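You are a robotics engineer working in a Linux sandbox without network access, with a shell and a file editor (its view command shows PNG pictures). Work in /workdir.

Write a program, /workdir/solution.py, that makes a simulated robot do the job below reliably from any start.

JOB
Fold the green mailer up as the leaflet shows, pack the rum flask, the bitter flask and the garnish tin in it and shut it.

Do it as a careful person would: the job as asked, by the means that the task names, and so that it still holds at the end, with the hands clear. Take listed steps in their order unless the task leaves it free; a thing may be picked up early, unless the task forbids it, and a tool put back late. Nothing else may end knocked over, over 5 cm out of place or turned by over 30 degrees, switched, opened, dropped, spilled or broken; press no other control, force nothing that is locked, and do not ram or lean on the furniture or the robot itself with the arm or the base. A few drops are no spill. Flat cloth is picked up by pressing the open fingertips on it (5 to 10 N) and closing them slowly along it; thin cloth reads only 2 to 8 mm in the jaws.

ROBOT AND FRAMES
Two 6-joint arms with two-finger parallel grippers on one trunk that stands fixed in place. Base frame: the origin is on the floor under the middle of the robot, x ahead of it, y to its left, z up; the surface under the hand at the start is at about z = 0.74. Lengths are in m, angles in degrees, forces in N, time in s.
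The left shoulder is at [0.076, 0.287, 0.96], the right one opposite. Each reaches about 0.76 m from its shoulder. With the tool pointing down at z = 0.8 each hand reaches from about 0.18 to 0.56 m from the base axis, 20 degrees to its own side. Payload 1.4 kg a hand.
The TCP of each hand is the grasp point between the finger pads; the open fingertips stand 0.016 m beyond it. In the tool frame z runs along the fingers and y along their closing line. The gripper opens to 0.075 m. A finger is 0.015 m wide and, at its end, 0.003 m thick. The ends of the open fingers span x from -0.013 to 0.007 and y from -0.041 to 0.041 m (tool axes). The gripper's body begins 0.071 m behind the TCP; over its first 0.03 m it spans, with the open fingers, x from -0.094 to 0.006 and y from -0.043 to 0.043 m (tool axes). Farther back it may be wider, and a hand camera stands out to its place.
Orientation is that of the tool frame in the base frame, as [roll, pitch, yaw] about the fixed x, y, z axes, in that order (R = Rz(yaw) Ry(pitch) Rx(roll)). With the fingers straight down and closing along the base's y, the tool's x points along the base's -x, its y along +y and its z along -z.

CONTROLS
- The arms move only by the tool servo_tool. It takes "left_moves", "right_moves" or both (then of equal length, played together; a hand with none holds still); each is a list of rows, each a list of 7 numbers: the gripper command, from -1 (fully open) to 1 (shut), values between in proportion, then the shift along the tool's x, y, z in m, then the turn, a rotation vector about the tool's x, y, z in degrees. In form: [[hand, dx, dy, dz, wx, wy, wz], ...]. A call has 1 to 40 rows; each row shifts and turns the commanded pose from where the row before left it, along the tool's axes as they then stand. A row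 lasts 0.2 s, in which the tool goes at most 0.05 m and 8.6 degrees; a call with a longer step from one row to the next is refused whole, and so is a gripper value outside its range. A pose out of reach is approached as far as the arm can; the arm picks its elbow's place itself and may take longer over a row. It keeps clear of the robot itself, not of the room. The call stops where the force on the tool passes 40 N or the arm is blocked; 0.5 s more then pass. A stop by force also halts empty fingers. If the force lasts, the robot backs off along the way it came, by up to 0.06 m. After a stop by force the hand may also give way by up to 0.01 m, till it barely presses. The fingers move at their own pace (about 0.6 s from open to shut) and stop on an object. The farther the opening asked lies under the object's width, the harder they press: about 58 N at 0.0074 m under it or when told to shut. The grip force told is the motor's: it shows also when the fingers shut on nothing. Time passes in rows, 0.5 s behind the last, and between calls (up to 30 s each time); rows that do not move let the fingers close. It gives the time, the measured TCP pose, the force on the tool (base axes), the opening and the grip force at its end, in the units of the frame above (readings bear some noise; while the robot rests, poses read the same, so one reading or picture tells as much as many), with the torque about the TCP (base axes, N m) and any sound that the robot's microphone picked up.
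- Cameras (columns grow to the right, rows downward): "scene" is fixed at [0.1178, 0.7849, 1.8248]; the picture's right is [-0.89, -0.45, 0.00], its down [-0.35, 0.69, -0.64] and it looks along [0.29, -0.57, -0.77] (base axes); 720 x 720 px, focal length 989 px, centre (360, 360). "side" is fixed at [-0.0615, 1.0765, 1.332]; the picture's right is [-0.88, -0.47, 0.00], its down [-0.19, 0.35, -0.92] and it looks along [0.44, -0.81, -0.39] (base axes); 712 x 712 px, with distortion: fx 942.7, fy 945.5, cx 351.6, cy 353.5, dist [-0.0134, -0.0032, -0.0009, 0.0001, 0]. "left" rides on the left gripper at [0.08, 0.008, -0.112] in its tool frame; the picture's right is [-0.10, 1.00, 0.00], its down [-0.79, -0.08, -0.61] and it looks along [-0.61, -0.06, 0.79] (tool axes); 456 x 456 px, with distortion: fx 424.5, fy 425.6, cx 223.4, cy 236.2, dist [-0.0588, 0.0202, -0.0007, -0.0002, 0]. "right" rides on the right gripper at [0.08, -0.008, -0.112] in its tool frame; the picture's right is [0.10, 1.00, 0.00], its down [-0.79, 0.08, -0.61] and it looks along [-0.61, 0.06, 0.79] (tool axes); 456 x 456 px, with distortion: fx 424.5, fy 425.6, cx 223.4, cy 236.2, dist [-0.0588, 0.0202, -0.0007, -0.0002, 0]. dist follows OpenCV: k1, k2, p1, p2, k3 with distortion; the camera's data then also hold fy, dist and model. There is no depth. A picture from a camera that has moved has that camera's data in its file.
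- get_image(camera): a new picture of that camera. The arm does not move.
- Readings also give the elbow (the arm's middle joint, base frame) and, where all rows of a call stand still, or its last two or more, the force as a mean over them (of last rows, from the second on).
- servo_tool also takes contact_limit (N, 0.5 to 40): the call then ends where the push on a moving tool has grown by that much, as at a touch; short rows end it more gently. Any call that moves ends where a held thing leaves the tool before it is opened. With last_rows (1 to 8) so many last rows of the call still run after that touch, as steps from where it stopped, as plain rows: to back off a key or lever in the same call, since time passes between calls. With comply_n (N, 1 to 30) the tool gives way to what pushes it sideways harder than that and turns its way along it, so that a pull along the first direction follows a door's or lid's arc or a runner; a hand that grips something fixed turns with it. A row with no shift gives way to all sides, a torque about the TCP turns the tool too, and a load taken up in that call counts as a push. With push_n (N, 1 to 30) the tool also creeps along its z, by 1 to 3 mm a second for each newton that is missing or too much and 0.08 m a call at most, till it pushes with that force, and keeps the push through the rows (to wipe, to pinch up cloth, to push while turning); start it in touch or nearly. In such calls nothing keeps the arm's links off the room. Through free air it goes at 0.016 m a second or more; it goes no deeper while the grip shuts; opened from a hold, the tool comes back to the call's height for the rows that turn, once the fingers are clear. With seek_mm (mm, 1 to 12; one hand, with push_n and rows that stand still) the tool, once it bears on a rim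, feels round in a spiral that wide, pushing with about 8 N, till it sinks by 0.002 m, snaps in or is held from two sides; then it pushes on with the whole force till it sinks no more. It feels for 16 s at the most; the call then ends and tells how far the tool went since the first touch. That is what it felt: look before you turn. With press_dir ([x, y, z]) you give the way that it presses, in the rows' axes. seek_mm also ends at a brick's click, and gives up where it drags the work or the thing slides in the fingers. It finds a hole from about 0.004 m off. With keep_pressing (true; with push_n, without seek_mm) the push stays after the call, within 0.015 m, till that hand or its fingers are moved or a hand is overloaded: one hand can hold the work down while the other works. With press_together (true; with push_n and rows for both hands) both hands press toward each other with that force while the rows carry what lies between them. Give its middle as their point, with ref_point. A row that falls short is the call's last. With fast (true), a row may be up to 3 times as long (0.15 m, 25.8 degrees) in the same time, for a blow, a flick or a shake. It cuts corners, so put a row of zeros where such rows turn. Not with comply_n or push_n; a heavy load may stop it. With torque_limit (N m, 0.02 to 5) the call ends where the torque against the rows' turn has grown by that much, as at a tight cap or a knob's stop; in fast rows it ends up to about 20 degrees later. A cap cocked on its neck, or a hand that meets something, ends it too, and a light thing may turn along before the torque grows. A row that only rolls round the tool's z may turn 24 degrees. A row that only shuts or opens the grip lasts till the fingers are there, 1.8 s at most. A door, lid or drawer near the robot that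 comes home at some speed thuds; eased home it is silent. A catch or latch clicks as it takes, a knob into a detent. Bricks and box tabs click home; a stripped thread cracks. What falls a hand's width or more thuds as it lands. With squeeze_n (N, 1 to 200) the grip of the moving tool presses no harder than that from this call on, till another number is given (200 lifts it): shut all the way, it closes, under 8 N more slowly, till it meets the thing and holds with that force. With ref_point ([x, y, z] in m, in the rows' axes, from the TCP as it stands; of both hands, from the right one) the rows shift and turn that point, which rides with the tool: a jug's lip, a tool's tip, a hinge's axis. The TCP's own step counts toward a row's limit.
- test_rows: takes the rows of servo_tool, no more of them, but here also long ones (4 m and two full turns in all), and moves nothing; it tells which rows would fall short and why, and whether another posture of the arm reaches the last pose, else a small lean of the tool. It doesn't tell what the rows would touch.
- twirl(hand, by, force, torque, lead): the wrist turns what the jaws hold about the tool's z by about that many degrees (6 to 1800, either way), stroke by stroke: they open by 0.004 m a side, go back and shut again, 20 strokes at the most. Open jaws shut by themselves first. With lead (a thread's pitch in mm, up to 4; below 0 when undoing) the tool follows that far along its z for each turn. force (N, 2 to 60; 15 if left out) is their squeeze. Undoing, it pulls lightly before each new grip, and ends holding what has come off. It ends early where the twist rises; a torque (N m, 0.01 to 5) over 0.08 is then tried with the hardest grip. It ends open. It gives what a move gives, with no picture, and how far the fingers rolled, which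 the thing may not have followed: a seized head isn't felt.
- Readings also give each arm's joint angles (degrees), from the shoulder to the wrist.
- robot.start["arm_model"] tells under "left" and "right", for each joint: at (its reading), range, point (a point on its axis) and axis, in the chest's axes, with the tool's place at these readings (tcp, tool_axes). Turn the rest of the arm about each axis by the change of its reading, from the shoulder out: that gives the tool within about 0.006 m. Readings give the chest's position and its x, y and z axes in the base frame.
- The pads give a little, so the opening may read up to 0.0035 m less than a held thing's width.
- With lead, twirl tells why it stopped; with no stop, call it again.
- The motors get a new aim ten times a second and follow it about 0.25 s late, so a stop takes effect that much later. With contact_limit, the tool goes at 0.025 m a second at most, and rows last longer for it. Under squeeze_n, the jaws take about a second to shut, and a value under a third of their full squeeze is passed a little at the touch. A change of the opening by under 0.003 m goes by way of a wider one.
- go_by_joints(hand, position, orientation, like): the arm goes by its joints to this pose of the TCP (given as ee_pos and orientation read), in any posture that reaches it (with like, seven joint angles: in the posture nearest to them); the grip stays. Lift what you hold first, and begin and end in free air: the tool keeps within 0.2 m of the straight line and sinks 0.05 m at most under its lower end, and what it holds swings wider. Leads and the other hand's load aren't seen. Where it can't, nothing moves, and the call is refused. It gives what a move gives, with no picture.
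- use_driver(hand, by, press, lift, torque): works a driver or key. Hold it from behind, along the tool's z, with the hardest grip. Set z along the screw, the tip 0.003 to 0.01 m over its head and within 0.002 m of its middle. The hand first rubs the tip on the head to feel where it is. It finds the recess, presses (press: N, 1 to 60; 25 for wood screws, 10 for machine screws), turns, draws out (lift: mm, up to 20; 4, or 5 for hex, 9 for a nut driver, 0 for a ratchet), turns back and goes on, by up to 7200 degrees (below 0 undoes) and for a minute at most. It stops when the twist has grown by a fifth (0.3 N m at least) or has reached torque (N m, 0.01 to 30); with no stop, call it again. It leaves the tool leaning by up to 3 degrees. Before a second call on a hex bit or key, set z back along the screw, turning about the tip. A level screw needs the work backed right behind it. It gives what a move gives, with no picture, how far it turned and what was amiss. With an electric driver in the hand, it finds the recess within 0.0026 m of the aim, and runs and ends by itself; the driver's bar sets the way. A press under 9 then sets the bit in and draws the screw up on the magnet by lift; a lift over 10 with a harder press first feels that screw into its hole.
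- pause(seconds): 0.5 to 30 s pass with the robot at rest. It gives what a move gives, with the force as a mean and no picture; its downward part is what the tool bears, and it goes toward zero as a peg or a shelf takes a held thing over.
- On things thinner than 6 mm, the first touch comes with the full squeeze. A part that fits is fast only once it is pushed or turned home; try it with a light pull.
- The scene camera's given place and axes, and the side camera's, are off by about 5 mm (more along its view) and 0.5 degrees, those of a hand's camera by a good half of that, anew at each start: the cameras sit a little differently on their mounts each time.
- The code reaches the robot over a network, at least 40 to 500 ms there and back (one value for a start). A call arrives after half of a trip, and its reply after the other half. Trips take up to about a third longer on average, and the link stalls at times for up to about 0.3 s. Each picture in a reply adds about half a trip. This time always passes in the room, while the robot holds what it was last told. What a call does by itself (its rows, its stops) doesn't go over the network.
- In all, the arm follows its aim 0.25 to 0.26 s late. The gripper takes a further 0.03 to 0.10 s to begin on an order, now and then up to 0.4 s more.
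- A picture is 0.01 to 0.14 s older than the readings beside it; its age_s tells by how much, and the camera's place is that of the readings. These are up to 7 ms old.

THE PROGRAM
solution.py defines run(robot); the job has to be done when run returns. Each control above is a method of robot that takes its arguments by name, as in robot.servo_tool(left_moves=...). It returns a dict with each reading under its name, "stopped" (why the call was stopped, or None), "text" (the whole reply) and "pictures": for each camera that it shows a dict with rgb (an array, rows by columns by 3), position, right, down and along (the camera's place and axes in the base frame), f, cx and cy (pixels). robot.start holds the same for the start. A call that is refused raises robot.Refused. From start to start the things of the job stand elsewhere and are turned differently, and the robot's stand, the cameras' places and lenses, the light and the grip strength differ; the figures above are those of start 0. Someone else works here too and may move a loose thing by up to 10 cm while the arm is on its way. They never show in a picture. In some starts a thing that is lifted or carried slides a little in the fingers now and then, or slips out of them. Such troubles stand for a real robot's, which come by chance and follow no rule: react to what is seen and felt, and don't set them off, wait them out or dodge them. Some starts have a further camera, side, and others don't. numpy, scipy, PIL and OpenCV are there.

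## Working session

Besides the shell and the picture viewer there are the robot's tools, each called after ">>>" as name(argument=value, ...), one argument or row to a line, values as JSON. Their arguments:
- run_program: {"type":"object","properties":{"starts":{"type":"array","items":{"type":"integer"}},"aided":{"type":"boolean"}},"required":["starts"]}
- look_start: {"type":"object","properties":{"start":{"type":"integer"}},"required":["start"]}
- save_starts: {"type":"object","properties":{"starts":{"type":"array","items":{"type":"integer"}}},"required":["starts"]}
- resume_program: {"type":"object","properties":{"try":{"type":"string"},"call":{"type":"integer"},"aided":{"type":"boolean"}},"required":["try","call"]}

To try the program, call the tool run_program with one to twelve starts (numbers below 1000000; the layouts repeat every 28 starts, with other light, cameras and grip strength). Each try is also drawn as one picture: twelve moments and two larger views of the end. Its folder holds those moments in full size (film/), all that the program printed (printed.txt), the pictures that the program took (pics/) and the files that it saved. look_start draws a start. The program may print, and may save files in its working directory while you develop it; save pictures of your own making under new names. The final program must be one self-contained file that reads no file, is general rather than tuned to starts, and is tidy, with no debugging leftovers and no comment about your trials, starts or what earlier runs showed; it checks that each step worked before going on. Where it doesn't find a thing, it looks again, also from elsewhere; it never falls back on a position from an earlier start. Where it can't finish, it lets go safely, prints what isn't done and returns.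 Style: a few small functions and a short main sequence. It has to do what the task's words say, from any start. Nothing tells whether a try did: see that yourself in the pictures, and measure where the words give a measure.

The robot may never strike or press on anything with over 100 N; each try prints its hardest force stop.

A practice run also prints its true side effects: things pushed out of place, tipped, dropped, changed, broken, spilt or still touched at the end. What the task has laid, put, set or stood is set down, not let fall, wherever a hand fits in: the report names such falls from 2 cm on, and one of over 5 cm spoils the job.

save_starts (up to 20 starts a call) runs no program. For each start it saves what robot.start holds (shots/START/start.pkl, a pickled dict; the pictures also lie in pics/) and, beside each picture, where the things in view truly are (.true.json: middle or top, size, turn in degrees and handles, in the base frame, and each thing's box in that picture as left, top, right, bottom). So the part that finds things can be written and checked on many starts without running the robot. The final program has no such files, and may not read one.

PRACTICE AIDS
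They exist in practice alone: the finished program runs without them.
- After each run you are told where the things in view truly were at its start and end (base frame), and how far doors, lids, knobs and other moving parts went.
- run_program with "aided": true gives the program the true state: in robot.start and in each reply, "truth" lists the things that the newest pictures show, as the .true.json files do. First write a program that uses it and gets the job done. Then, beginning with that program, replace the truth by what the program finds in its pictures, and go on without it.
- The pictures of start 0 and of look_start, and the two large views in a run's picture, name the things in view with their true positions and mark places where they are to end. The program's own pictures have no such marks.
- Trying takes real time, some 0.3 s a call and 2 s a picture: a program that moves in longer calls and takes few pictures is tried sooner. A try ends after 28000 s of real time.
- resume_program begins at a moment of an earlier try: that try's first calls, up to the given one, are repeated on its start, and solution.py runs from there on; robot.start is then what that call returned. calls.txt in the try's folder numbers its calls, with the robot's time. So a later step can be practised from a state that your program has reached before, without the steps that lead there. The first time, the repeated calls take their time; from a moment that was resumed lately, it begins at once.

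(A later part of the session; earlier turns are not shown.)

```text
truly, parts that move: green mailer right front ear turns from 90 (shut) to 0 (open) degrees: -0 at the start, -0 to 160.2 on the way, 89.5 at the end; green mailer right outer wall turns from 90 (shut) to 0 (open) degrees: -0 at the start, -0 to 90.4 on the way, 89.6 at the end; green mailer front wall turns from 90 (shut) to 0 (open) degrees: 0 at the start, 0 to 89.3 on the way, 84.7 at the end; green mailer right wall top turns from 90 (shut) to 0 (open) degrees: 0 at the start, 0 to 97.7 on the way, 92 at the end; green mailer right inner wall turns from 90 (shut) to 0 (open) degrees: 0 at the start, 0 to 108 on the way, 87.4 at the end; green mailer right back ear turns from 90 (shut) to 0 (open) degrees: 0 at the start, -56.2 to 160.9 on the way, 89.5 at the end; green mailer back wall turns from 90 (shut) to 0 (open) degrees: -0 at the start, -0.1 to 156.3 on the way, 91.2 at the end; green mailer left front ear turns from 90 (shut) to 0 (open) degrees: -0 at the start, -0 to 166.3 on the way, 89.5 at the end
The mailer is folded, packed and shut.

start 249: the program ran to its end; ended at 1328 s after 582 calls; force stops 0; side effects: none; picture: runs/080_start249/film.png
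truly, at the start (base frame, m): green mailer middle [0.514, 0.134, 0.741], turned 20.0 degrees; rum flask middle [0.55, -0.317, 0.76], turned 60.0 degrees; green mailer inside top [0.513, 0.138, 0.743], turned 20.0 degrees; bitter flask middle [0.597, -0.238, 0.76], turned 56.0 degrees; garnish tin middle [0.644, -0.159, 0.759], turned 63.0 degrees; green mailer left inner wall middle [0.327, 0.066, 0.741], turned to 0.0 degrees (shut 90.0, open 0.0); green mailer left wall top middle [0.359, 0.077, 0.741], turned to 0.0 degrees (shut 90.0, open 0.0); green mailer left outer wall middle [0.392, 0.089, 0.741], turned to -0.0 degrees (shut 90.0, open 0.0); green mailer left back ear middle [0.372, 0.174, 0.741], turned to 0.0 degrees (shut 90.0, open 0.0); green mailer left front ear middle [0.431, 0.011, 0.741], turned to -0.0 degrees (shut 90.0, open 0.0); green mailer left lid wing middle [0.35, 0.26, 0.741], turned to 0.0 degrees (shut 90.0, open 0.0); green mailer back wall middle [0.484, 0.217, 0.741], turned to -0.0 degrees (shut 90.0, open 0.0); green mailer front wall middle [0.544, 0.052, 0.741], turned to 0.0 degrees (shut 90.0, open 0.0); green mailer lid middle [0.454, 0.298, 0.741], turned to -0.0 degrees (shut 90.0, open 0.0); green mailer tuck flap middle [0.426, 0.376, 0.741], turned to -0.0 degrees (shut 90.0, open 0.0); green mailer right outer wall middle [0.636, 0.179, 0.741], turned to -0.0 degrees (shut 90.0, open 0.0)
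truly, at the end (base frame, m): green mailer middle [0.395, 0.197, 0.741], turned -74.0 degrees; rum flask middle [0.377, 0.25, 0.753], turned 107.0 degrees; green mailer inside top [0.399, 0.198, 0.743], turned -74.0 degrees; bitter flask middle [0.4, 0.206, 0.753], turned 105.0 degrees; garnish tin middle [0.411, 0.145, 0.752], turned 106.0 degrees; green mailer left wall top middle [0.368, 0.288, 0.805], turned to 89.1 degrees (shut 90.0, open 0.0); green mailer left front ear middle [0.335, 0.279, 0.774], turned to 89.5 degrees (shut 90.0, open 0.0); green mailer left outer wall middle [0.367, 0.292, 0.773], turned to 89.6 degrees (shut 90.0, open 0.0); green mailer left inner wall middle [0.369, 0.285, 0.774], turned to 90.2 degrees (shut 90.0, open 0.0); green mailer left lid wing middle [0.371, 0.28, 0.779], turned to 93.1 degrees (shut 90.0, open 0.0); green mailer left back ear middle [0.398, 0.297, 0.771], turned to 89.5 degrees (shut 90.0, open 0.0); goods board middle [0.597, -0.238, 0.745], turned -30.0 degrees; green mailer lid middle [0.395, 0.197, 0.802], turned to 91.2 degrees (shut 90.0, open 0.0); green mailer right front ear middle [0.388, 0.096, 0.774], turned to 89.5 degrees (shut 90.0, open 0.0); green mailer front wall middle [0.337, 0.18, 0.773], turned to 84.0 degrees (shut 90.0, open 0.0); green mailer tuck flap middle [0.343, 0.182, 0.772], turned to 88.3 degrees (shut 90.0, open 0.0)
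truly, parts that move: green mailer left inner wall turns from 90 (shut) to 0 (open) degrees: 0 at the start, -0.1 to 109.1 on the way, 90.2 at the end; green mailer left wall top turns from 90 (shut) to 0 (open) degrees: 0 at the start, -0.1 to 98.3 on the way, 89.1 at the end; green mailer left outer wall turns from 90 (shut) to 0 (open) degrees: -0 at the start, -0.1 to 90.4 on the way, 89.6 at the end; green mailer left back ear turns from 90 (shut) to 0 (open) degrees: 0 at the start, -50.1 to 168.6 on the way, 89.5 at the end; green mailer left front ear turns from 90 (shut) to 0 (open) degrees: -0 at the start, -0 to 163.3 on the way, 89.5 at the end; green mailer left lid wing turns from 90 (shut) to 0 (open) degrees: 0 at the start, 0 to 167.3 on the way, 93.1 at the end; green mailer back wall turns from 90 (shut) to 0 (open) degrees: -0 at the start, -0.2 to 119.8 on the way, 91.2 at the end; green mailer front wall turns from 90 (shut) to 0 (open) degrees: 0 at the start, 0 to 90 on the way, 84 at the end
While trying to shut the lid: the lid does not come down.
The mailer is folded, packed and shut.
```

```bash
cd /workdir; ls runs/080_start243 runs/080_start243/pics | head -30; cat dev/pack.py
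```

```text
runs/080_start243:
calls.txt
film
film.png
pics
printed.txt
solution.py

runs/080_start243/pics:
000_left.json
000_left.png
000_right.json
000_right.png
000_scene.json
000_scene.png
000_side.json
000_side.png
006_scene.json
006_scene.png
009_left.json
009_left.png
011_left.json
011_left.png
014_left.json
014_left.png
016_left.json
016_left.png
019_left.json
019_left.png
022_left.json
from fold import *

SHOULDER = np.array([0.06, -0.3, 0])
LOOKOUTS = [(0.3, y) for y in (-0.05, -0.13, -0.21, -0.3)] + [(0.42, y) for y in (-0.3, -0.21, -0.13, -0.05)] + [(0.22, -0.3)]


def grip_on(F, tip, width=0, tilt=0):
    """The right hand astride a good that lies along y of frame F, rolled by tilt and raised to make up for it."""
    tip = np.add(tip, Z * width / 2 * np.sin(np.radians(abs(tilt))))
    return hand_at(F @ about(tip, Y, tilt), tip, (0, -36, -90), width)


def best_grasp(name, I):
    """From which end and with which tilt the good at I is best taken; None where it is out of reach."""
    options = [(middle(name, I) @ frame(R=rot(Z, turn)), tilt) for turn in (0, 180) for tilt in (0, -6, 6, -12, 12)]
    rooms = [room("right", grip_on(F, (0, 4, 4), 64, tilt), grip_on(F, (0, 4, 25), 64, tilt)) for F, tilt in options]
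    best = max(range(len(options)), key=lambda i: min(6, rooms[i]) - abs(options[i][1]) / 20)
    return options[best] if rooms[best] > 1 else None


def locate(A, names):
    """Finds these goods in the scene picture or, failing that, with the right hand's camera from a few places."""
    missing = list(names)
    for place in (None, *LOOKOUTS):
        if place:
            A.travel("right", Spot(frame((*place, 0.97), rot(Z, -100) @ attitude(0, 15, -90)), 75), settle=2)
        for view in [A.view("scene", None)] + [A.view("right", None)] * bool(place):
            for name in list(missing):
                I = spot_good(view, GOODS[name], (0.55, -0.15, BOARD), 0.38)
                if I is not None:
                    A.goods[name], A.eyes[name] = I, view.pose[:3, 3]
                    missing.remove(name)
        if not missing:
            return True
    raise Trouble("the %s is not in view" % missing[0])


def sunk(I, eye):
    """Where a good sighted from eye as if on the board would be if it lay on the table."""
    ray = I[:3, 3] + 0.02 * Z - eye
    return frame(ray * (TABLE - BOARD) / ray[2]) @ I


def look_closely(A, name):
    """The good's place as the right hand's camera sees it, on the floor at which that agrees with the first sight.

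    Glare can hide a good from that camera; the first sight then counts once it has been the same twice."""
    view, first = A.view("right", None), A.goods[name]
    I = spot_good(view, GOODS[name], first[:3, 3], 0.05, 0.5)
    if I is not None:
        I, first = min((I, first), (sunk(I, view.pose[:3, 3]), sunk(first, A.eyes[name])), key=lambda pair: norm(gap(*pair)[3:]))
        if norm(gap(first, I)[3:]) < 20:
            return I
    sight, A.doubted = A.doubted, A.goods[name][:3, 3]
    if norm(sight - A.doubted) > 0.006:
        raise Bump("the %s may have moved" % name)
    return A.goods[name]


def pull(A, name):
    """Hooks the fingers behind a good that lies too far to be grasped and draws it nearer; a very far one by its end."""
    I, good = middle(name, A.goods[name]), GOODS[name]
    F = max((I @ frame(R=rot(Z, turn)) for turn in (90, -90)), key=lambda F: F[:3, 1] @ (I[:3, 3] - SHOULDER))
    G = frame(I[:3, 3], rot(Z, -np.degrees(np.arctan2(*(I[:3, 3] - SHOULDER)[:2]))))
    far = 25 + next((d for d in range(10, 160, 10) if best_grasp(name, frame(-F[:3, 1] * d / 1000) @ A.goods[name])), 60)
    end = (35 * F[:3, 0] @ I[:3, 1], 6) if good.cap else (-35 * np.sign(F[:3, 0] @ G[:3, 1]), good.width / 2)
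    for x, face in ((0, good.width / 2), end):
        hook = lambda y, z, lean, camera: hand_at(frame(apply(F, (x / 1000, (face + y) / 1000, 0)), G[:3, :3]), Z * z, (0, -lean, camera))
        angles = max(product(range(30, 71, 3), (0, -180)), key=lambda a: min(3, room("right", hook(20, 7, *a))) - a[0] / 50)
        if angles[0] <= 45:
            break
    A.travel("right", hook(8, 55, *angles))
    A.go("right", hook(20, 35, *angles), hook(20, 7, *angles), step=12, settle=4)
    A.go("right", hook(-far, 7, *angles), step=8, settle=1)
    A.go("right", hook(12 - far, 10, *angles), hook(12 - far, 80, *angles), step=20)


def fetch(A, name):
    """Picks the good up, and gives the tilt at which it is held."""
    width, (F, tilt) = GOODS[name].width, best_grasp(name, A.goods[name])
    A.travel("right", backed(grip_on(F, (0, 4, 20), 75, tilt), 70), settle=6)
    F, tilt = best_grasp(name, look_closely(A, name)) or (F, tilt)
    A.travel("right", grip_on(F, (0, -10, 35), width + 22, tilt), settle=1)
    A.go("right", grip_on(F, (0, 4, 4), width + 22, tilt), step=10, settle=1)
    A.go("right", closed(grip_on(F, (0, 4, 4), width, tilt)), settle=6, squeeze_n=40)
    A.go("right", grip_on(F, (0, 0, 30), 0, tilt), grip_on(F, (0, -20, 60), 0, tilt), step=20)
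    if abs(A.width("right") + 1 - width) > 4:
        raise Bump("the %s is not in the hand" % name)


def stow(A, name):
    """Sets the held good down in the box, from left to right, clear of where the wings and the flap will hang."""
    width, side = GOODS[name].width, len(A.packed) - 1
    x = side * (74 - width / 2) if side else GOODS[A.packed[0]].width - 61 + width / 2
    wide = 1 + 0.11 * (side > 0)
    over = lambda share, y, z, opening=0: closed(grip_on(A.B, (x * share, y, z), width, -15 * side * min(share, 1) ** 2), opening)
    A.travel("right", grip_on(A.B, (200, -20, 95)))
    A.go("right", over(0.5, 0, 95), over(0.85, 5, 55), over(wide, 7, 25), step=25, settle=1)
    A.go("right", over(wide, 7, 12), over(1, 7, 9), over(1, 7, 4 + CARD), step=6, settle=1)
    if abs(A.width("right") + 1 - width) > 4:
        raise Bump("the %s has slipped from the hand" % name)
    A.jaws("right", width + 4)
    A.packed.append(name)
    del A.goods[name]
    A.go("right", over(0.9, 5, 40, width + 4), over(0.5, -5, 95, width + 7), grip_on(A.B, (200, -20, 100), width + 7))


def pack(A):
    """Packs the goods in their order, but leaves any that lie too far for a grasp till the way to them is clear."""
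    release(A)
    bring(A, LAST_PLACE)
    park(A, *SIDE, goods=True)
    for _ in range(8):
        left = [name for name in GOODS if name not in A.packed]
        if not left:
            return True
        locate(A, left)
        within = [name for name in left if best_grasp(name, A.goods[name])]
        if within:
            confirm(A)
            fetch(A, within[0])
            stow(A, within[0])
        else:
            pull(A, min(left, key=lambda name: norm(A.goods[name][:3, 3] - SHOULDER)))
        park(A, "right")
    return False
```

```bash
cd /workdir; cat dev/main.py; cat /tmp/stub.py; for s in 243 244 233 229; do echo == $s; tail -n 5 runs/080_start$s/calls.txt | cut -c1-250; done
```

```text
from pack import *

JOBS = [("measure the arms against the flat mailer", calibrate), ("find the goods", locate, GOODS),
        ("crease the front wall", ratchet, "front"), ("crease the tuck flap", ratchet, "flap"),
        ("raise the back wall", raise_back), ("stand the back wall up", overbend_back)]
for side in (1, -1):
    JOBS += [("fold the %sback ear in" % NAME[side], fold_ear, side, "back"),
             ("fold the %sfront ear in" % NAME[side], fold_ear, side, "front"),
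             ("straighten the back wall", stand_back, side), ("roll the %swall" % NAME[side], roll_side, side)]
JOBS += [("pack the goods", pack), ("fold the right wing", fold_wing, 1), ("fold the left wing", fold_wing, -1),
         ("fold the tuck flap", crease_flap), ("shut the lid", shut)]


def get_clear(A):
    """Lets go of everything and draws both hands back from the work."""
    A.hold = None
    for hand in SIDE:
        here = Spot(A.pose(hand), min(75, A.width(hand) + 20))
        with suppress(Trouble):
            A.go(hand, here, settle=3, squeeze_n=200)
            A.go(hand, backed(here, 50), raised(backed(here, 50), 40), step=15)


def persist(A, job, step, *args):
    """Repeats a step till it reports success; after a mishap the hands first get clear."""
    for _ in range(5):
        try:
            if step(A, *args):
                return
        except Bump as bump:
            print("While trying to %s: %s." % (job, bump))
            get_clear(A)
            park(A, *SIDE)
            A.look(*[name for name in ("front", "back", "lid", "flap") if A.folds[name]])
    raise Trouble("could not " + job)


def run(robot):
    A, jobs = Bench(robot), list(JOBS)
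    try:
        while jobs:
            persist(A, *jobs[0])
            del jobs[0]
    except (Trouble, robot.Refused) as trouble:
        get_clear(A)
        print("Stopped: %s. Not done: %s." % (trouble, "; ".join(job[0] for job in jobs)))
    else:
        print("The mailer is folded, packed and shut.")
import sys; sys.path[:0]=['/workdir/dev','/workdir']
from aid import *
def run(robot):
    drive(robot)
== 243
632 1370.4 s get_image
633 1372.9 s servo_tool
634 1375.2 s servo_tool
635 1376.8 s servo_tool
636 1379.0 s servo_tool
== 244
577 1074.7 s get_image
578 1076.7 s servo_tool
579 1078.7 s servo_tool
580 1080.1 s servo_tool
581 1082.1 s servo_tool
== 233
564 1059.9 s get_image
565 1061.7 s servo_tool
566 1063.7 s servo_tool
567 1065.1 s servo_tool
568 1067.1 s servo_tool
== 229
609 1354.2 s get_image
610 1356.8 s servo_tool
611 1359.2 s servo_tool
612 1361.0 s servo_tool
613 1363.3 s servo_tool
```

View /workdir/runs/080_start233/film.png

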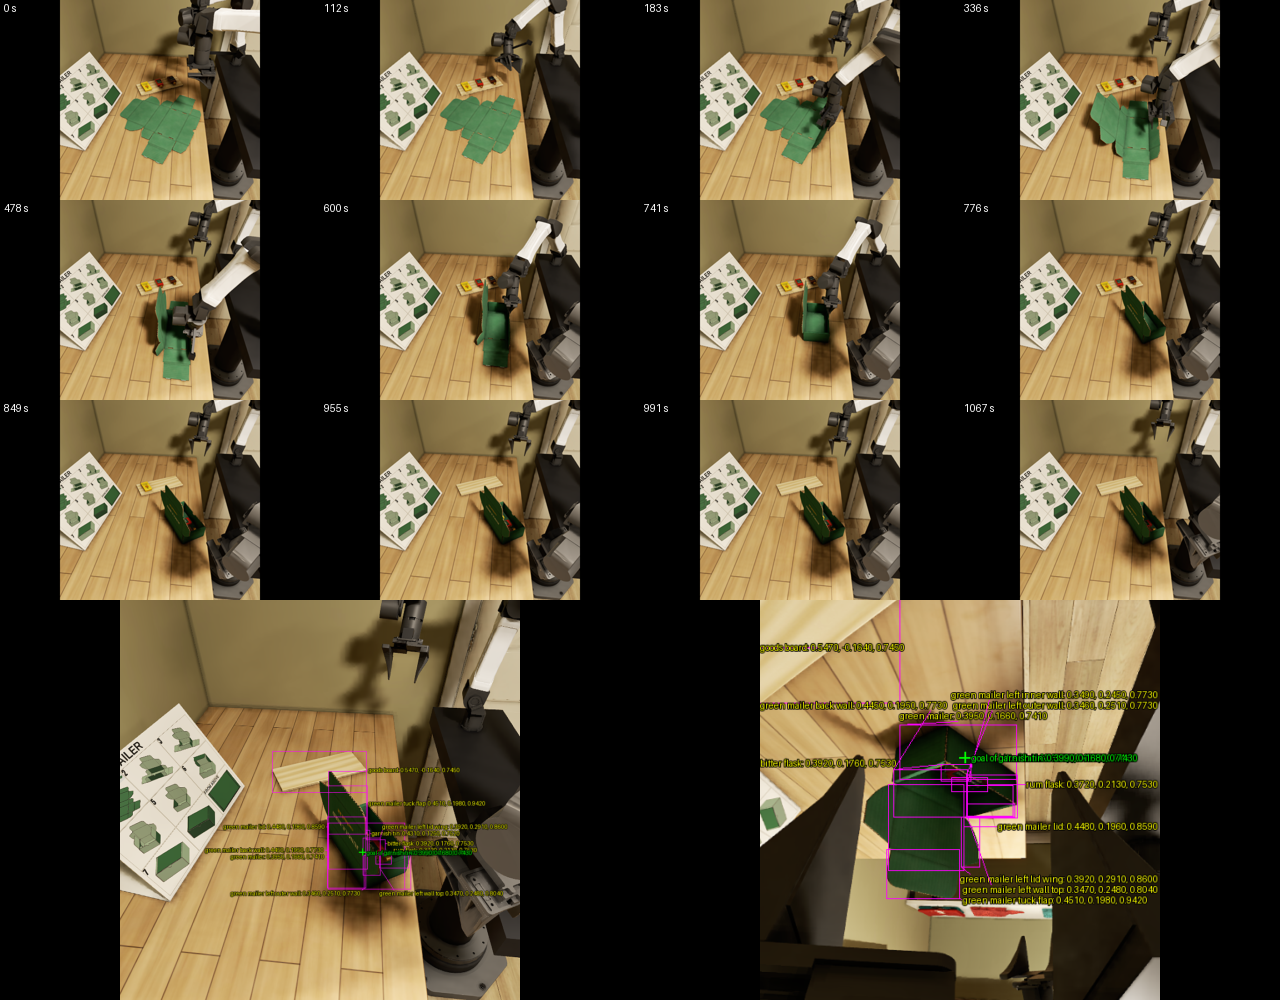

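```bash
cd /workdir; cat dev/fold.py
```

```text
from hold import *

CREASES = {"front": (frame((0, -0.0565, 0)), 62.9, 23), "flap": (frame((0, 0.2292, 0), rot(Z, 180)), 56.6, 19)}
SWEEP = {0: (-35, 50, 180), 30: (-30, 45, 180), 45: (-30, 45, 180), 75: (-15, 28, 180), 100: (-10, 25, 180)}
LID = {50: (68, -15, -90, 16), 70: (68, 10, -65, 12), 90: (60, 15, -60, 9), 110: (45, 15, -60, 5), 160: (45, 15, -60, 2)}
LID_FOOT = {76: (74, 20, -85, 9), 85: (75, 33, -63, 7), 95: (70, 25, -60, 7), 110: (55, 18, -60, 6), 125: LID[110], 160: LID[160]}
EARS = {"back": {0: (50, 5, -83), 30: (50, 3, -95), 60: (50, -22, -116), 70: (50, -38, -124), 90: (36, -54, -124),
                 120: (33, -54, -122), 150: (12, -55, -113), 165: (10, -59, -125)},
        "front": {0: (22, -30, -135), 60: (22, -38, -135), 90: (40, -33, -128), 120: (50, -32, -125), 150: (52, -15, -98),
                  165: (46, -5, -95)}}
ROLL = ((118, 44, 30, 0), (125, 44, 30, 62), (150, 46, 30, 66), (178, 52, 30, 70), (200, 58, 24, 69), (225, 62, 16, 55),
        (240, 61, 10, 42), (250, 60, 5, 30))
WINGS = {1: {0: (58, -22, -33), 30: (62, -30, -45), 45: (62, -32, -48), 70: (55, -50, -60), 145: (55, -50, -60), 170: (55, -65, -60)},
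         -1: {0: (-55, 10, -195), 30: (-70, -5, -165), 60: (-70, -20, -150), 105: (-65, -20, -165), 125: (-55, -27, -178),
              145: (-40, -40, -170), 165: (-30, -50, -170)}}
CURL = ((78, 66, 58, 43, 1), (72, 80, 58, 42, 2), (70, 95, 53, 40, 4), (68, 108, 48), (62, 113, 48), (55, 115, 48), (45, 116, 48))
TUCK = ((35, 117, 48), (27, 117, 53, 38), (22, 116, 58, 37), (18, 113, 58, 37))


def ratchet(A, name):
    """Creases a flat panel: one finger pins beside its crease while the other levers its edge up."""
    crease, length, enough = CREASES[name]
    if name == "flap":
        bring(A, BACK_PLACE)

    def astride(hold, z, lean, width=75, push=0):
        return hand_at(A.B @ crease, (hold.x, 6.5, z), (hold.side, lean, hold.camera), width, Y, (0, push / 5, -push))
    hold = max(HOLDS, key=lambda hold: comfort(hold, astride(hold, 0, -3), astride(hold, 0, 38, 60), astride(hold, 60, 0)))
    hand = hold.hand
    park(A, OTHER[hand])
    A.travel(hand, astride(hold, 60, 0))
    confirm(A, name)
    for dip in (3, 1) * 4:
        if A.folds[name] > enough:
            break
        A.go(hand, astride(hold, 10, -2))
        A.go(hand, astride(hold, 0, -2), step=5, settle=1)
        softness = 17 / (13 + max(4, A.last[hand + "_wrist_force"][2]))
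        pressed = lambda width: astride(hold, CARD, -2 - dip * softness, width, 14 * softness)
        A.go(hand, pressed(75), step=8, settle=1)
        A.go(hand, *[closed(pressed(length + 7), w) for w in np.linspace(72, length - 5, 6)], settle=2, squeeze_n=10)
        width = A.width(hand)
        levering = lambda lean, push, opening=length - 18: closed(astride(hold, CARD, lean, width, push), opening)
        A.go(hand, levering(12, 10 + 8 * softness), levering(25, 18), levering(38, 18), settle=2)
        A.go(hand, levering(35, 10, 75), settle=2)
        A.go(hand, astride(hold, 15, 10), astride(hold, 30, 0), settle=1)
        A.folds[name] += 7
        A.look(name)
    A.go(hand, astride(hold, 90, 0))
    return A.folds[name] > enough - 3


def raise_back(A):
    """The right hand pins the base while the left one, hooked under the flap, folds the back wall over."""
    def base(z, push):
        return hand_at(A.B, (0, 0, z), (-20, -40, 185), push=-Z * push)

    def behind(a, y=None, under=None):
        flap = np.clip(A.folds["flap"], 16, 24)
        y, under = y or np.interp(a, (0, 8), (294.5 - 0.95 * flap, 272)), under or np.interp(a, (0, 8), (4 - flap / 2, -4))
        return hand_at(A.B, on_panel("lid", {"back": a}, -30, y, under), between(SWEEP, a))
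    bring(A, BACK_PLACE)
    A.travel("left", shifted(behind(0), A.B, (0, 35, 60)))
    A.travel("right", base(70, 0))
    confirm(A, "flap")
    pin(A, "right", base)
    A.go("left", shifted(behind(0), A.B, (0, 35, 0)))
    A.go("left", behind(0), step=10, settle=1)
    A.go("left", *[behind(a) for a in (8, 16, 24, 32, 40, 50, 60, 70, 80, 90, 103)], step=20, settle=2)
    A.folds.update(back=41)  #D
    A.go("left", *[behind(a) for a in (85, 70, 55, 40)], behind(40, 218, 6))
    A.go("left", *[behind(a, 228 - a / 4, 3) for a in (55, 70, 85, 100, 112, 122)], step=20, settle=5)
    A.go("left", *[behind(a, 222, 3) for a in (100, 85, 70, 55)], behind(50, 250, 3), settle=1)
    A.folds.update(back=58, flap=5)
    unpin(A, "right")
    A.look("flap")
    top = on_panel("flap", A.folds, -30, 286)
    A.go("left", hand_at(A.B, top + (0, 35, -20), (-25, 15, 180)), hand_at(A.B, top + (0, 20, 25), (-30, 0, 180)))
    park(A, "right")
    A.go("left", hand_at(A.B, top + (0, -120, 25), (-30, 0, 180), 75))
    A.look("flap", "front")
    return A.folds["back"] > 48


def behind_lid(A, s, a, x=100, y=182, push=0, keys=LID):
    """The fingertips behind the point (x, y) of the lid or its wing, with the back wall at angle a."""
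    *angles, under = between(keys, a) if s > 0 else (18, 5, -180, 7)
    lid = A.folds["lid"] - np.clip(A.folds["lid"], -3, 3)
    return at(A.B, s, on_panel("lid", {"back": a, "lid": lid}, x, y, under), angles, push=push)


def reach_behind_lid(A, s, a):
    outside = shifted(behind_lid(A, s, a), A.B, (65 * s, 0, 0))
    A.travel(HAND[s], backed(outside, 40))
    A.go(HAND[s], outside, behind_lid(A, s, a), step=20)


def overbend_back(A):
    """Presses the back wall far forward for a while, so that it stays upright by itself."""
    def outer_wall(z, push):
        return at(A.B, -1, (155, 10, z), (33, -5, -90), push=push)
    release(A)
    bring(A, side_place(A, 1))
    park(A, *SIDE)
    confirm(A, "flap", "front")
    A.travel("left", shifted(outer_wall(60, 0), A.B, (-15, 0, 0)))
    pin(A, "left", outer_wall)
    reach_behind_lid(A, 1, min(A.folds["back"], 75) - 3)
    A.go("right", *[behind_lid(A, 1, a) for a in (70, 85, 100, 115, 126, 134, 115, 95, 78, 73)], step=15)
    A.folds["back"] = 76
    A.go("right", behind_lid(A, 1, 73, 105, 126, keys=LID_FOOT), step=12)
    A.go("right", *[behind_lid(A, 1, a, 72, 126, keys=LID_FOOT) for a in (74, 85, 95, 110, 125, 136)], step=12)
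    A.go("right", *[behind_lid(A, 1, a, 72, 126, push) for a, push in ((143, 6), (150, 13), (154, 22))], step=6, settle=5)
    A.robot.pause(seconds=12)
    A.folds.update({"back": 86, "left back ear": -30, "right back ear": -30})
    A.go("right", *[behind_lid(A, 1, a, 72, 126) for a in (150, 140, 125, 110, 95, 80, 75)], step=15)
    A.go("right", shifted(A.spot["right"], A.B, (110, 5, 10)))
    unpin(A, "left")
    park(A, *SIDE)
    A.look("flap", "front", "left back ear", "right back ear")
    return A.folds["back"] > 75


def fold_ear(A, s, wall):
    """Sweeps an ear inward and well past square, so that it springs back to about a right angle."""
    hand, ear, outward = HAND[s], NAME[s] + wall + " ear", 1 if wall == "back" else -1

    def behind(a, off=0):
        tip = on_panel(ear, {wall: A.folds[wall], ear: a}, s * np.interp(a, (40, 90), (131, 137)), outward * 83, 4 + off)
        return hand_at(A.B, tip, mirrored(s, between(EARS[wall], a)))
    if A.folds["back"] < 68 and not overbend_back(A):
        return False
    steady(A, side_place(A, s), -s, 10)
    first = min(A.folds[ear], 0) - 4
    outside = shifted(behind(first, 10), A.B, (20 * s, 5 + 5 * outward, 0))
    A.travel(hand, raised(outside, 60))
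    A.go(hand, outside, behind(first, 10), step=20)
    A.go(hand, *[behind(a) for a in (first / 2, 0, 20, 40, 60, 70, 80, 90, 105, 120, 135, 150, 166)], step=10, settle=8)
    A.folds[ear] = 90
    A.go(hand, *[behind(a) for a in (150, 135, 120, 100, 90, 80, 70)], behind(68, 4), step=15)
    A.go(hand, shifted(A.spot[hand], A.B, (25 * s, 0, 60)))
    park(A, hand)
    A.look(ear)
    return A.folds[ear] > 60 and A.folds["back"] > 68


def stand_back(A, s):
    """Nudges the back wall upright again, which draws its ear down to the base."""
    hand = HAND[s]
    steady(A, side_place(A, s), -s, 10)
    reach_behind_lid(A, s, min(A.folds["back"], 84) - 6)
    A.go(hand, behind_lid(A, s, 89), step=6, settle=2)
    A.folds["back"] = 87
    A.go(hand, behind_lid(A, s, 78), step=10)
    A.go(hand, shifted(A.spot[hand], A.B, (85 * s, 0, 0)))
    park(A, hand)
    A.look()
    return A.folds["back"] > 82


def under_wall(A, s, a):
    """The fingertips under the end of the outer wall of side s, as it stands at that angle."""
    return at(A.B, s, on_panel("right outer", {"right outer": a}, 206, min(a / 3 - 20, -10)), (55 - a / 4, -15 - a * 0.15, -90))


def lift_side(A, s):
    """Tips the mailer to get a finger under an outer wall, farther off the goods if need be, and creases that wall."""
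    hand, holder, outer = HAND[s], HAND[-s], NAME[s] + "outer"
    beside = lambda x, z, lean=55: at(A.B, s, (x, -20, z), (lean, -15, -90))
    steady(A, side_place(A, s), -s, 10)
    aside = 1000 * max(0, min(goods_edge(A, A.B[0, 3] + 0.08) + 0.355, 0.335) - A.B[1, 3]) * (s > 0)
    slide(A, -aside)
    held, (edge, deg) = A.spot[holder], (230, 6) if s > 0 else (100, 7)
    A.travel(hand, beside(250, 70, 50))
    A.go(hand, beside(243, 12))
    A.go(holder, Spot(held.pose, 0), Spot(A.B @ about((-s * edge, 0, 0), Y, -s * deg) @ inv(A.B) @ held.pose, 0), step=8, settle=1)
    A.go(hand, beside(208, 10), step=15)
    A.go(holder, Spot(held.pose, 0), held, step=8, settle=1)
    A.folds.update({outer: 48, NAME[s] + "top": 5, NAME[s] + "inner": 4})
    A.go(hand, *[under_wall(A, s, a) for a in (12, 20, 30, 45, 60, 75, 90, 100, 80, 60, 45, 30)], step=15)
    A.go(hand, shifted(under_wall(A, s, 28), A.B, X * s * (45 + aside)))
    slide(A, aside)
    A.look(outer, NAME[s] + "top")
    return A.folds[outer] > 32


def roll_side(A, s):
    """Stands an outer wall up, rolls its top and inner wall over the ears and latches them."""
    hand, walls = HAND[s], [NAME[s] + part for part in ("outer", "top", "inner")]

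    def finger(a, r, lean, width):
        return at(A.B, s, (95 + r * np.cos(np.radians(a)), -8, 66 + r * np.sin(np.radians(a))), (lean, -30, -90), width, -X)
    if not A.clicks:
        if not lift_side(A, s):
            return False
        A.folds.update(dict.fromkeys(walls, 90))
        A.go(hand, *[under_wall(A, s, a) for a in (28, 45, 60, 75, 90, 100)], step=15)
        for pair in zip(ROLL[::2], ROLL[1::2]):
            A.go(hand, *[finger(*key) for key in pair], step=8, settle=2)
        latch(A, s)
    park(A, hand)
    A.look(*walls)
    clicked, A.clicks = A.clicks, 0
    return clicked and A.folds[walls[0]] > 75


def latch(A, s):
    """Squeezes the double wall and drags it down till its tabs click, then presses them home by its top."""
    hand = HAND[s]
    astride = lambda z, width=0, push=0: at(A.B, s, (95, -7, z), (0, -30, -90), width, push=push)
    for push in (7, 9, 11, 13):
        A.go(hand, astride(18), step=4, settle=4, squeeze_n=200)
        A.jaws(hand, 0, squeeze_n=7)
        A.go(hand, astride(9, 0, push), step=2, settle=2)
        ridge = s * A.tip(hand, A.B)[0]
        A.jaws(hand, 30)
        A.go(hand, astride(22, 30), step=8, settle=1)
        if A.clicks:
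            break
    on_top = lambda x, z, push=0: at(A.B, s, (ridge + x, -6, z), (0, -33, -135), push=push)
    A.go(hand, backed(A.spot[hand], 72), squeeze_n=200)
    A.go(hand, on_top(-2, 85), settle=2)
    for x, push in ((-2, 12), (0.5, 15)):
        A.go(hand, on_top(x, 69), step=5, settle=1)
        A.go(hand, on_top(x, 66, push), step=8, settle=2)
        A.go(hand, on_top(x + 2, 88))
    A.go(hand, shifted(A.spot[hand], A.B, (70 * s, -10, 12)))


def astride_flap(A, s, x, lean, a, out=0, width=0, bent=0):
    """The hand of side s astride the tuck flap at angle a, `out` mm from a hold on it, and tilted forward by `bent`."""
    folds, (sine, _, cosine) = {**A.folds, "flap": a}, rot(Y, lean) @ Z
    tip = on_panel("flap", folds, x + out * sine, 251 + out * cosine)
    return at(A.B, s, tip, (lean, 90 - folds["back"] - folds["lid"] - a - bent, 0), width)


def take_flap(A, s, x, lean):
    """Pinches the tuck flap with the hand of side s, which also keeps the lid where it stands."""
    release(A)
    bring(A, LAST_PLACE)
    park(A, *SIDE)
    confirm(A, "flap")
    hand, a = HAND[s], A.folds["flap"]
    bent = max(0, 30 - a) * (s > 0)
    near_flap = lambda out: astride_flap(A, s, x, lean, a, out, 56, bent)
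    A.travel(hand, shifted(near_flap(62), A.B, (40 * s, -20, 0)))
    A.go(hand, near_flap(55), near_flap(0), step=15, settle=1)
    A.go(hand, astride_flap(A, s, x, lean, a + bent), step=3, settle=4, squeeze_n=200)
    if not 1.2 < A.width(hand) < 5:
        raise Bump("the tuck flap is not between the fingers")
    A.folds["flap"] += bent


def leave_flap(A, hand):
    A.jaws(hand, 56)
    A.go(hand, raised(backed(A.spot[hand], 50), 15))
    park(A, hand)


def fold_wing(A, s):
    """Sweeps a wing of the lid inward and well past square, while the other hand holds the lid."""
    hand, wing = HAND[s], NAME[s] + "wing"

    def behind(a, off=0):
        return hand_at(A.B, on_panel(wing, {**A.folds, wing: a}, s * 128, 178, 4 + off), between(WINGS[s], a))
    take_flap(A, -s, 45, 45)
    outside = shifted(behind(-10, 8), A.B, (45 * s, 0, 0))
    A.travel(hand, shifted(outside, A.B, (20 * s, -40, 20)))
    A.go(hand, outside, behind(-10, 8), step=20)
    A.go(hand, *[behind(a) for a in (*range(0, 151, 15), 162, 172)], step=10, settle=7 - 3 * s)
    A.folds[wing] = 92
    A.go(hand, *[behind(a) for a in (150, 130, 110, 90, 75)], step=15)
    A.go(hand, shifted(A.spot[hand], A.B, (50 * s, -10, 10)))
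    park(A, hand)
    leave_flap(A, HAND[-s])
    A.look(wing, "flap")
    return A.folds[wing] > 66


def crease_flap(A):
    """Holds the tuck flap folded forward for a while."""
    take_flap(A, -1, 0, 15)
    A.go("left", *[astride_flap(A, -1, 0, 15, a) for a in np.linspace(A.folds["flap"], 95, 9)], turn=5, settle=1)
    A.robot.pause(seconds=6)
    A.folds["flap"] = 52
    A.go("left", *[astride_flap(A, -1, 0, 15, a) for a in (80, 65, 52)])
    leave_flap(A, "left")
    A.look("flap")
    return A.folds["flap"] > 38


def on_lid(A, ajar, y, off=0, push=0):
    """The open left hand on the lid, its rear fingertip y mm from the hinge."""
    tip = on_panel("lid", {"back": 90, "lid": 90 - ajar}, 0, 119.5 + y, 2 + off)
    return hand_at(A.B, tip, (0, 0, 180), 72, Y, -Z * push)


def tuck(A):
    """Squeezes the flap toward the lid between the fingers and leads both down, so that the flap goes in behind the front wall."""
    def astride(ajar, flap, width, y=40, push=6, off=0):
        ajar, slant = min(ajar, first), np.degrees(np.arcsin((y * np.sin(np.radians(flap)) + 2) / width))
        tip = on_panel("flap", {"back": 90, "lid": 90 - ajar, "flap": flap}, 0, 229.2 + y, 1.5 + off)
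        return hand_at(A.B, tip, (0, min(ajar - slant, 0.75 * flap - 54), 180), width, -Y, (0, 0.3 * push, -push))

    def lead(*spots):
        for spot in spots:
            A.go("left", spot, step=6, turn=4, settle=2)
            if norm(gap(A.pose("left"), spot.pose)[3:]) > 12:
                raise Bump("the lid does not come down")
    first = 180 - A.folds["back"] - A.folds["lid"]
    above = lambda off: astride(first, A.folds["flap"], 58, 44, 0, off)
    A.travel("left", shifted(above(35), A.B, (-90, -20, 0)))
    A.go("left", above(30), above(3), step=15)
    lead(*[astride(*key) for key in CURL])
    A.folds.update(back=90, lid=43, flap=118)
    A.look("flap")
    if A.folds["flap"] < 106:
        raise Bump("the tuck flap is not bent far enough")
    lead(*[astride(*key) for key in TUCK], on_lid(A, 17, 45, 0, 8), on_lid(A, 6, 47, 0, 14))
    A.folds.update(lid=75, flap=97)
    A.go("left", on_lid(A, 8, 47, 10), on_lid(A, 8, 88, 15), step=12, settle=1)


def shut(A):
    """Tucks the flap in, unless it is in already, and holds the lid down for a while."""
    park(A, "right")
    confirm(A, "flap")
    if A.folds["lid"] < 58:
        tuck(A)
    else:
        A.travel("left", on_lid(A, 30, 88, 40))
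        A.go("left", on_lid(A, 30, 88, 5), step=12)
    A.go("left", *[on_lid(A, ajar, 88, 0, 4) for ajar in (8, 4, 0)], on_lid(A, 0, 88, 0, 6), step=6, settle=2)
    A.robot.pause(seconds=8)
    A.folds.update(lid=88, flap=90)
    A.go("left", on_lid(A, 0, 88, 25), on_lid(A, 0, 88, 125), step=15)
    park(A, "left")
    A.look("front", "flap")
    return A.folds["back"] + A.folds["lid"] > 174 and A.folds["flap"] > 78
```

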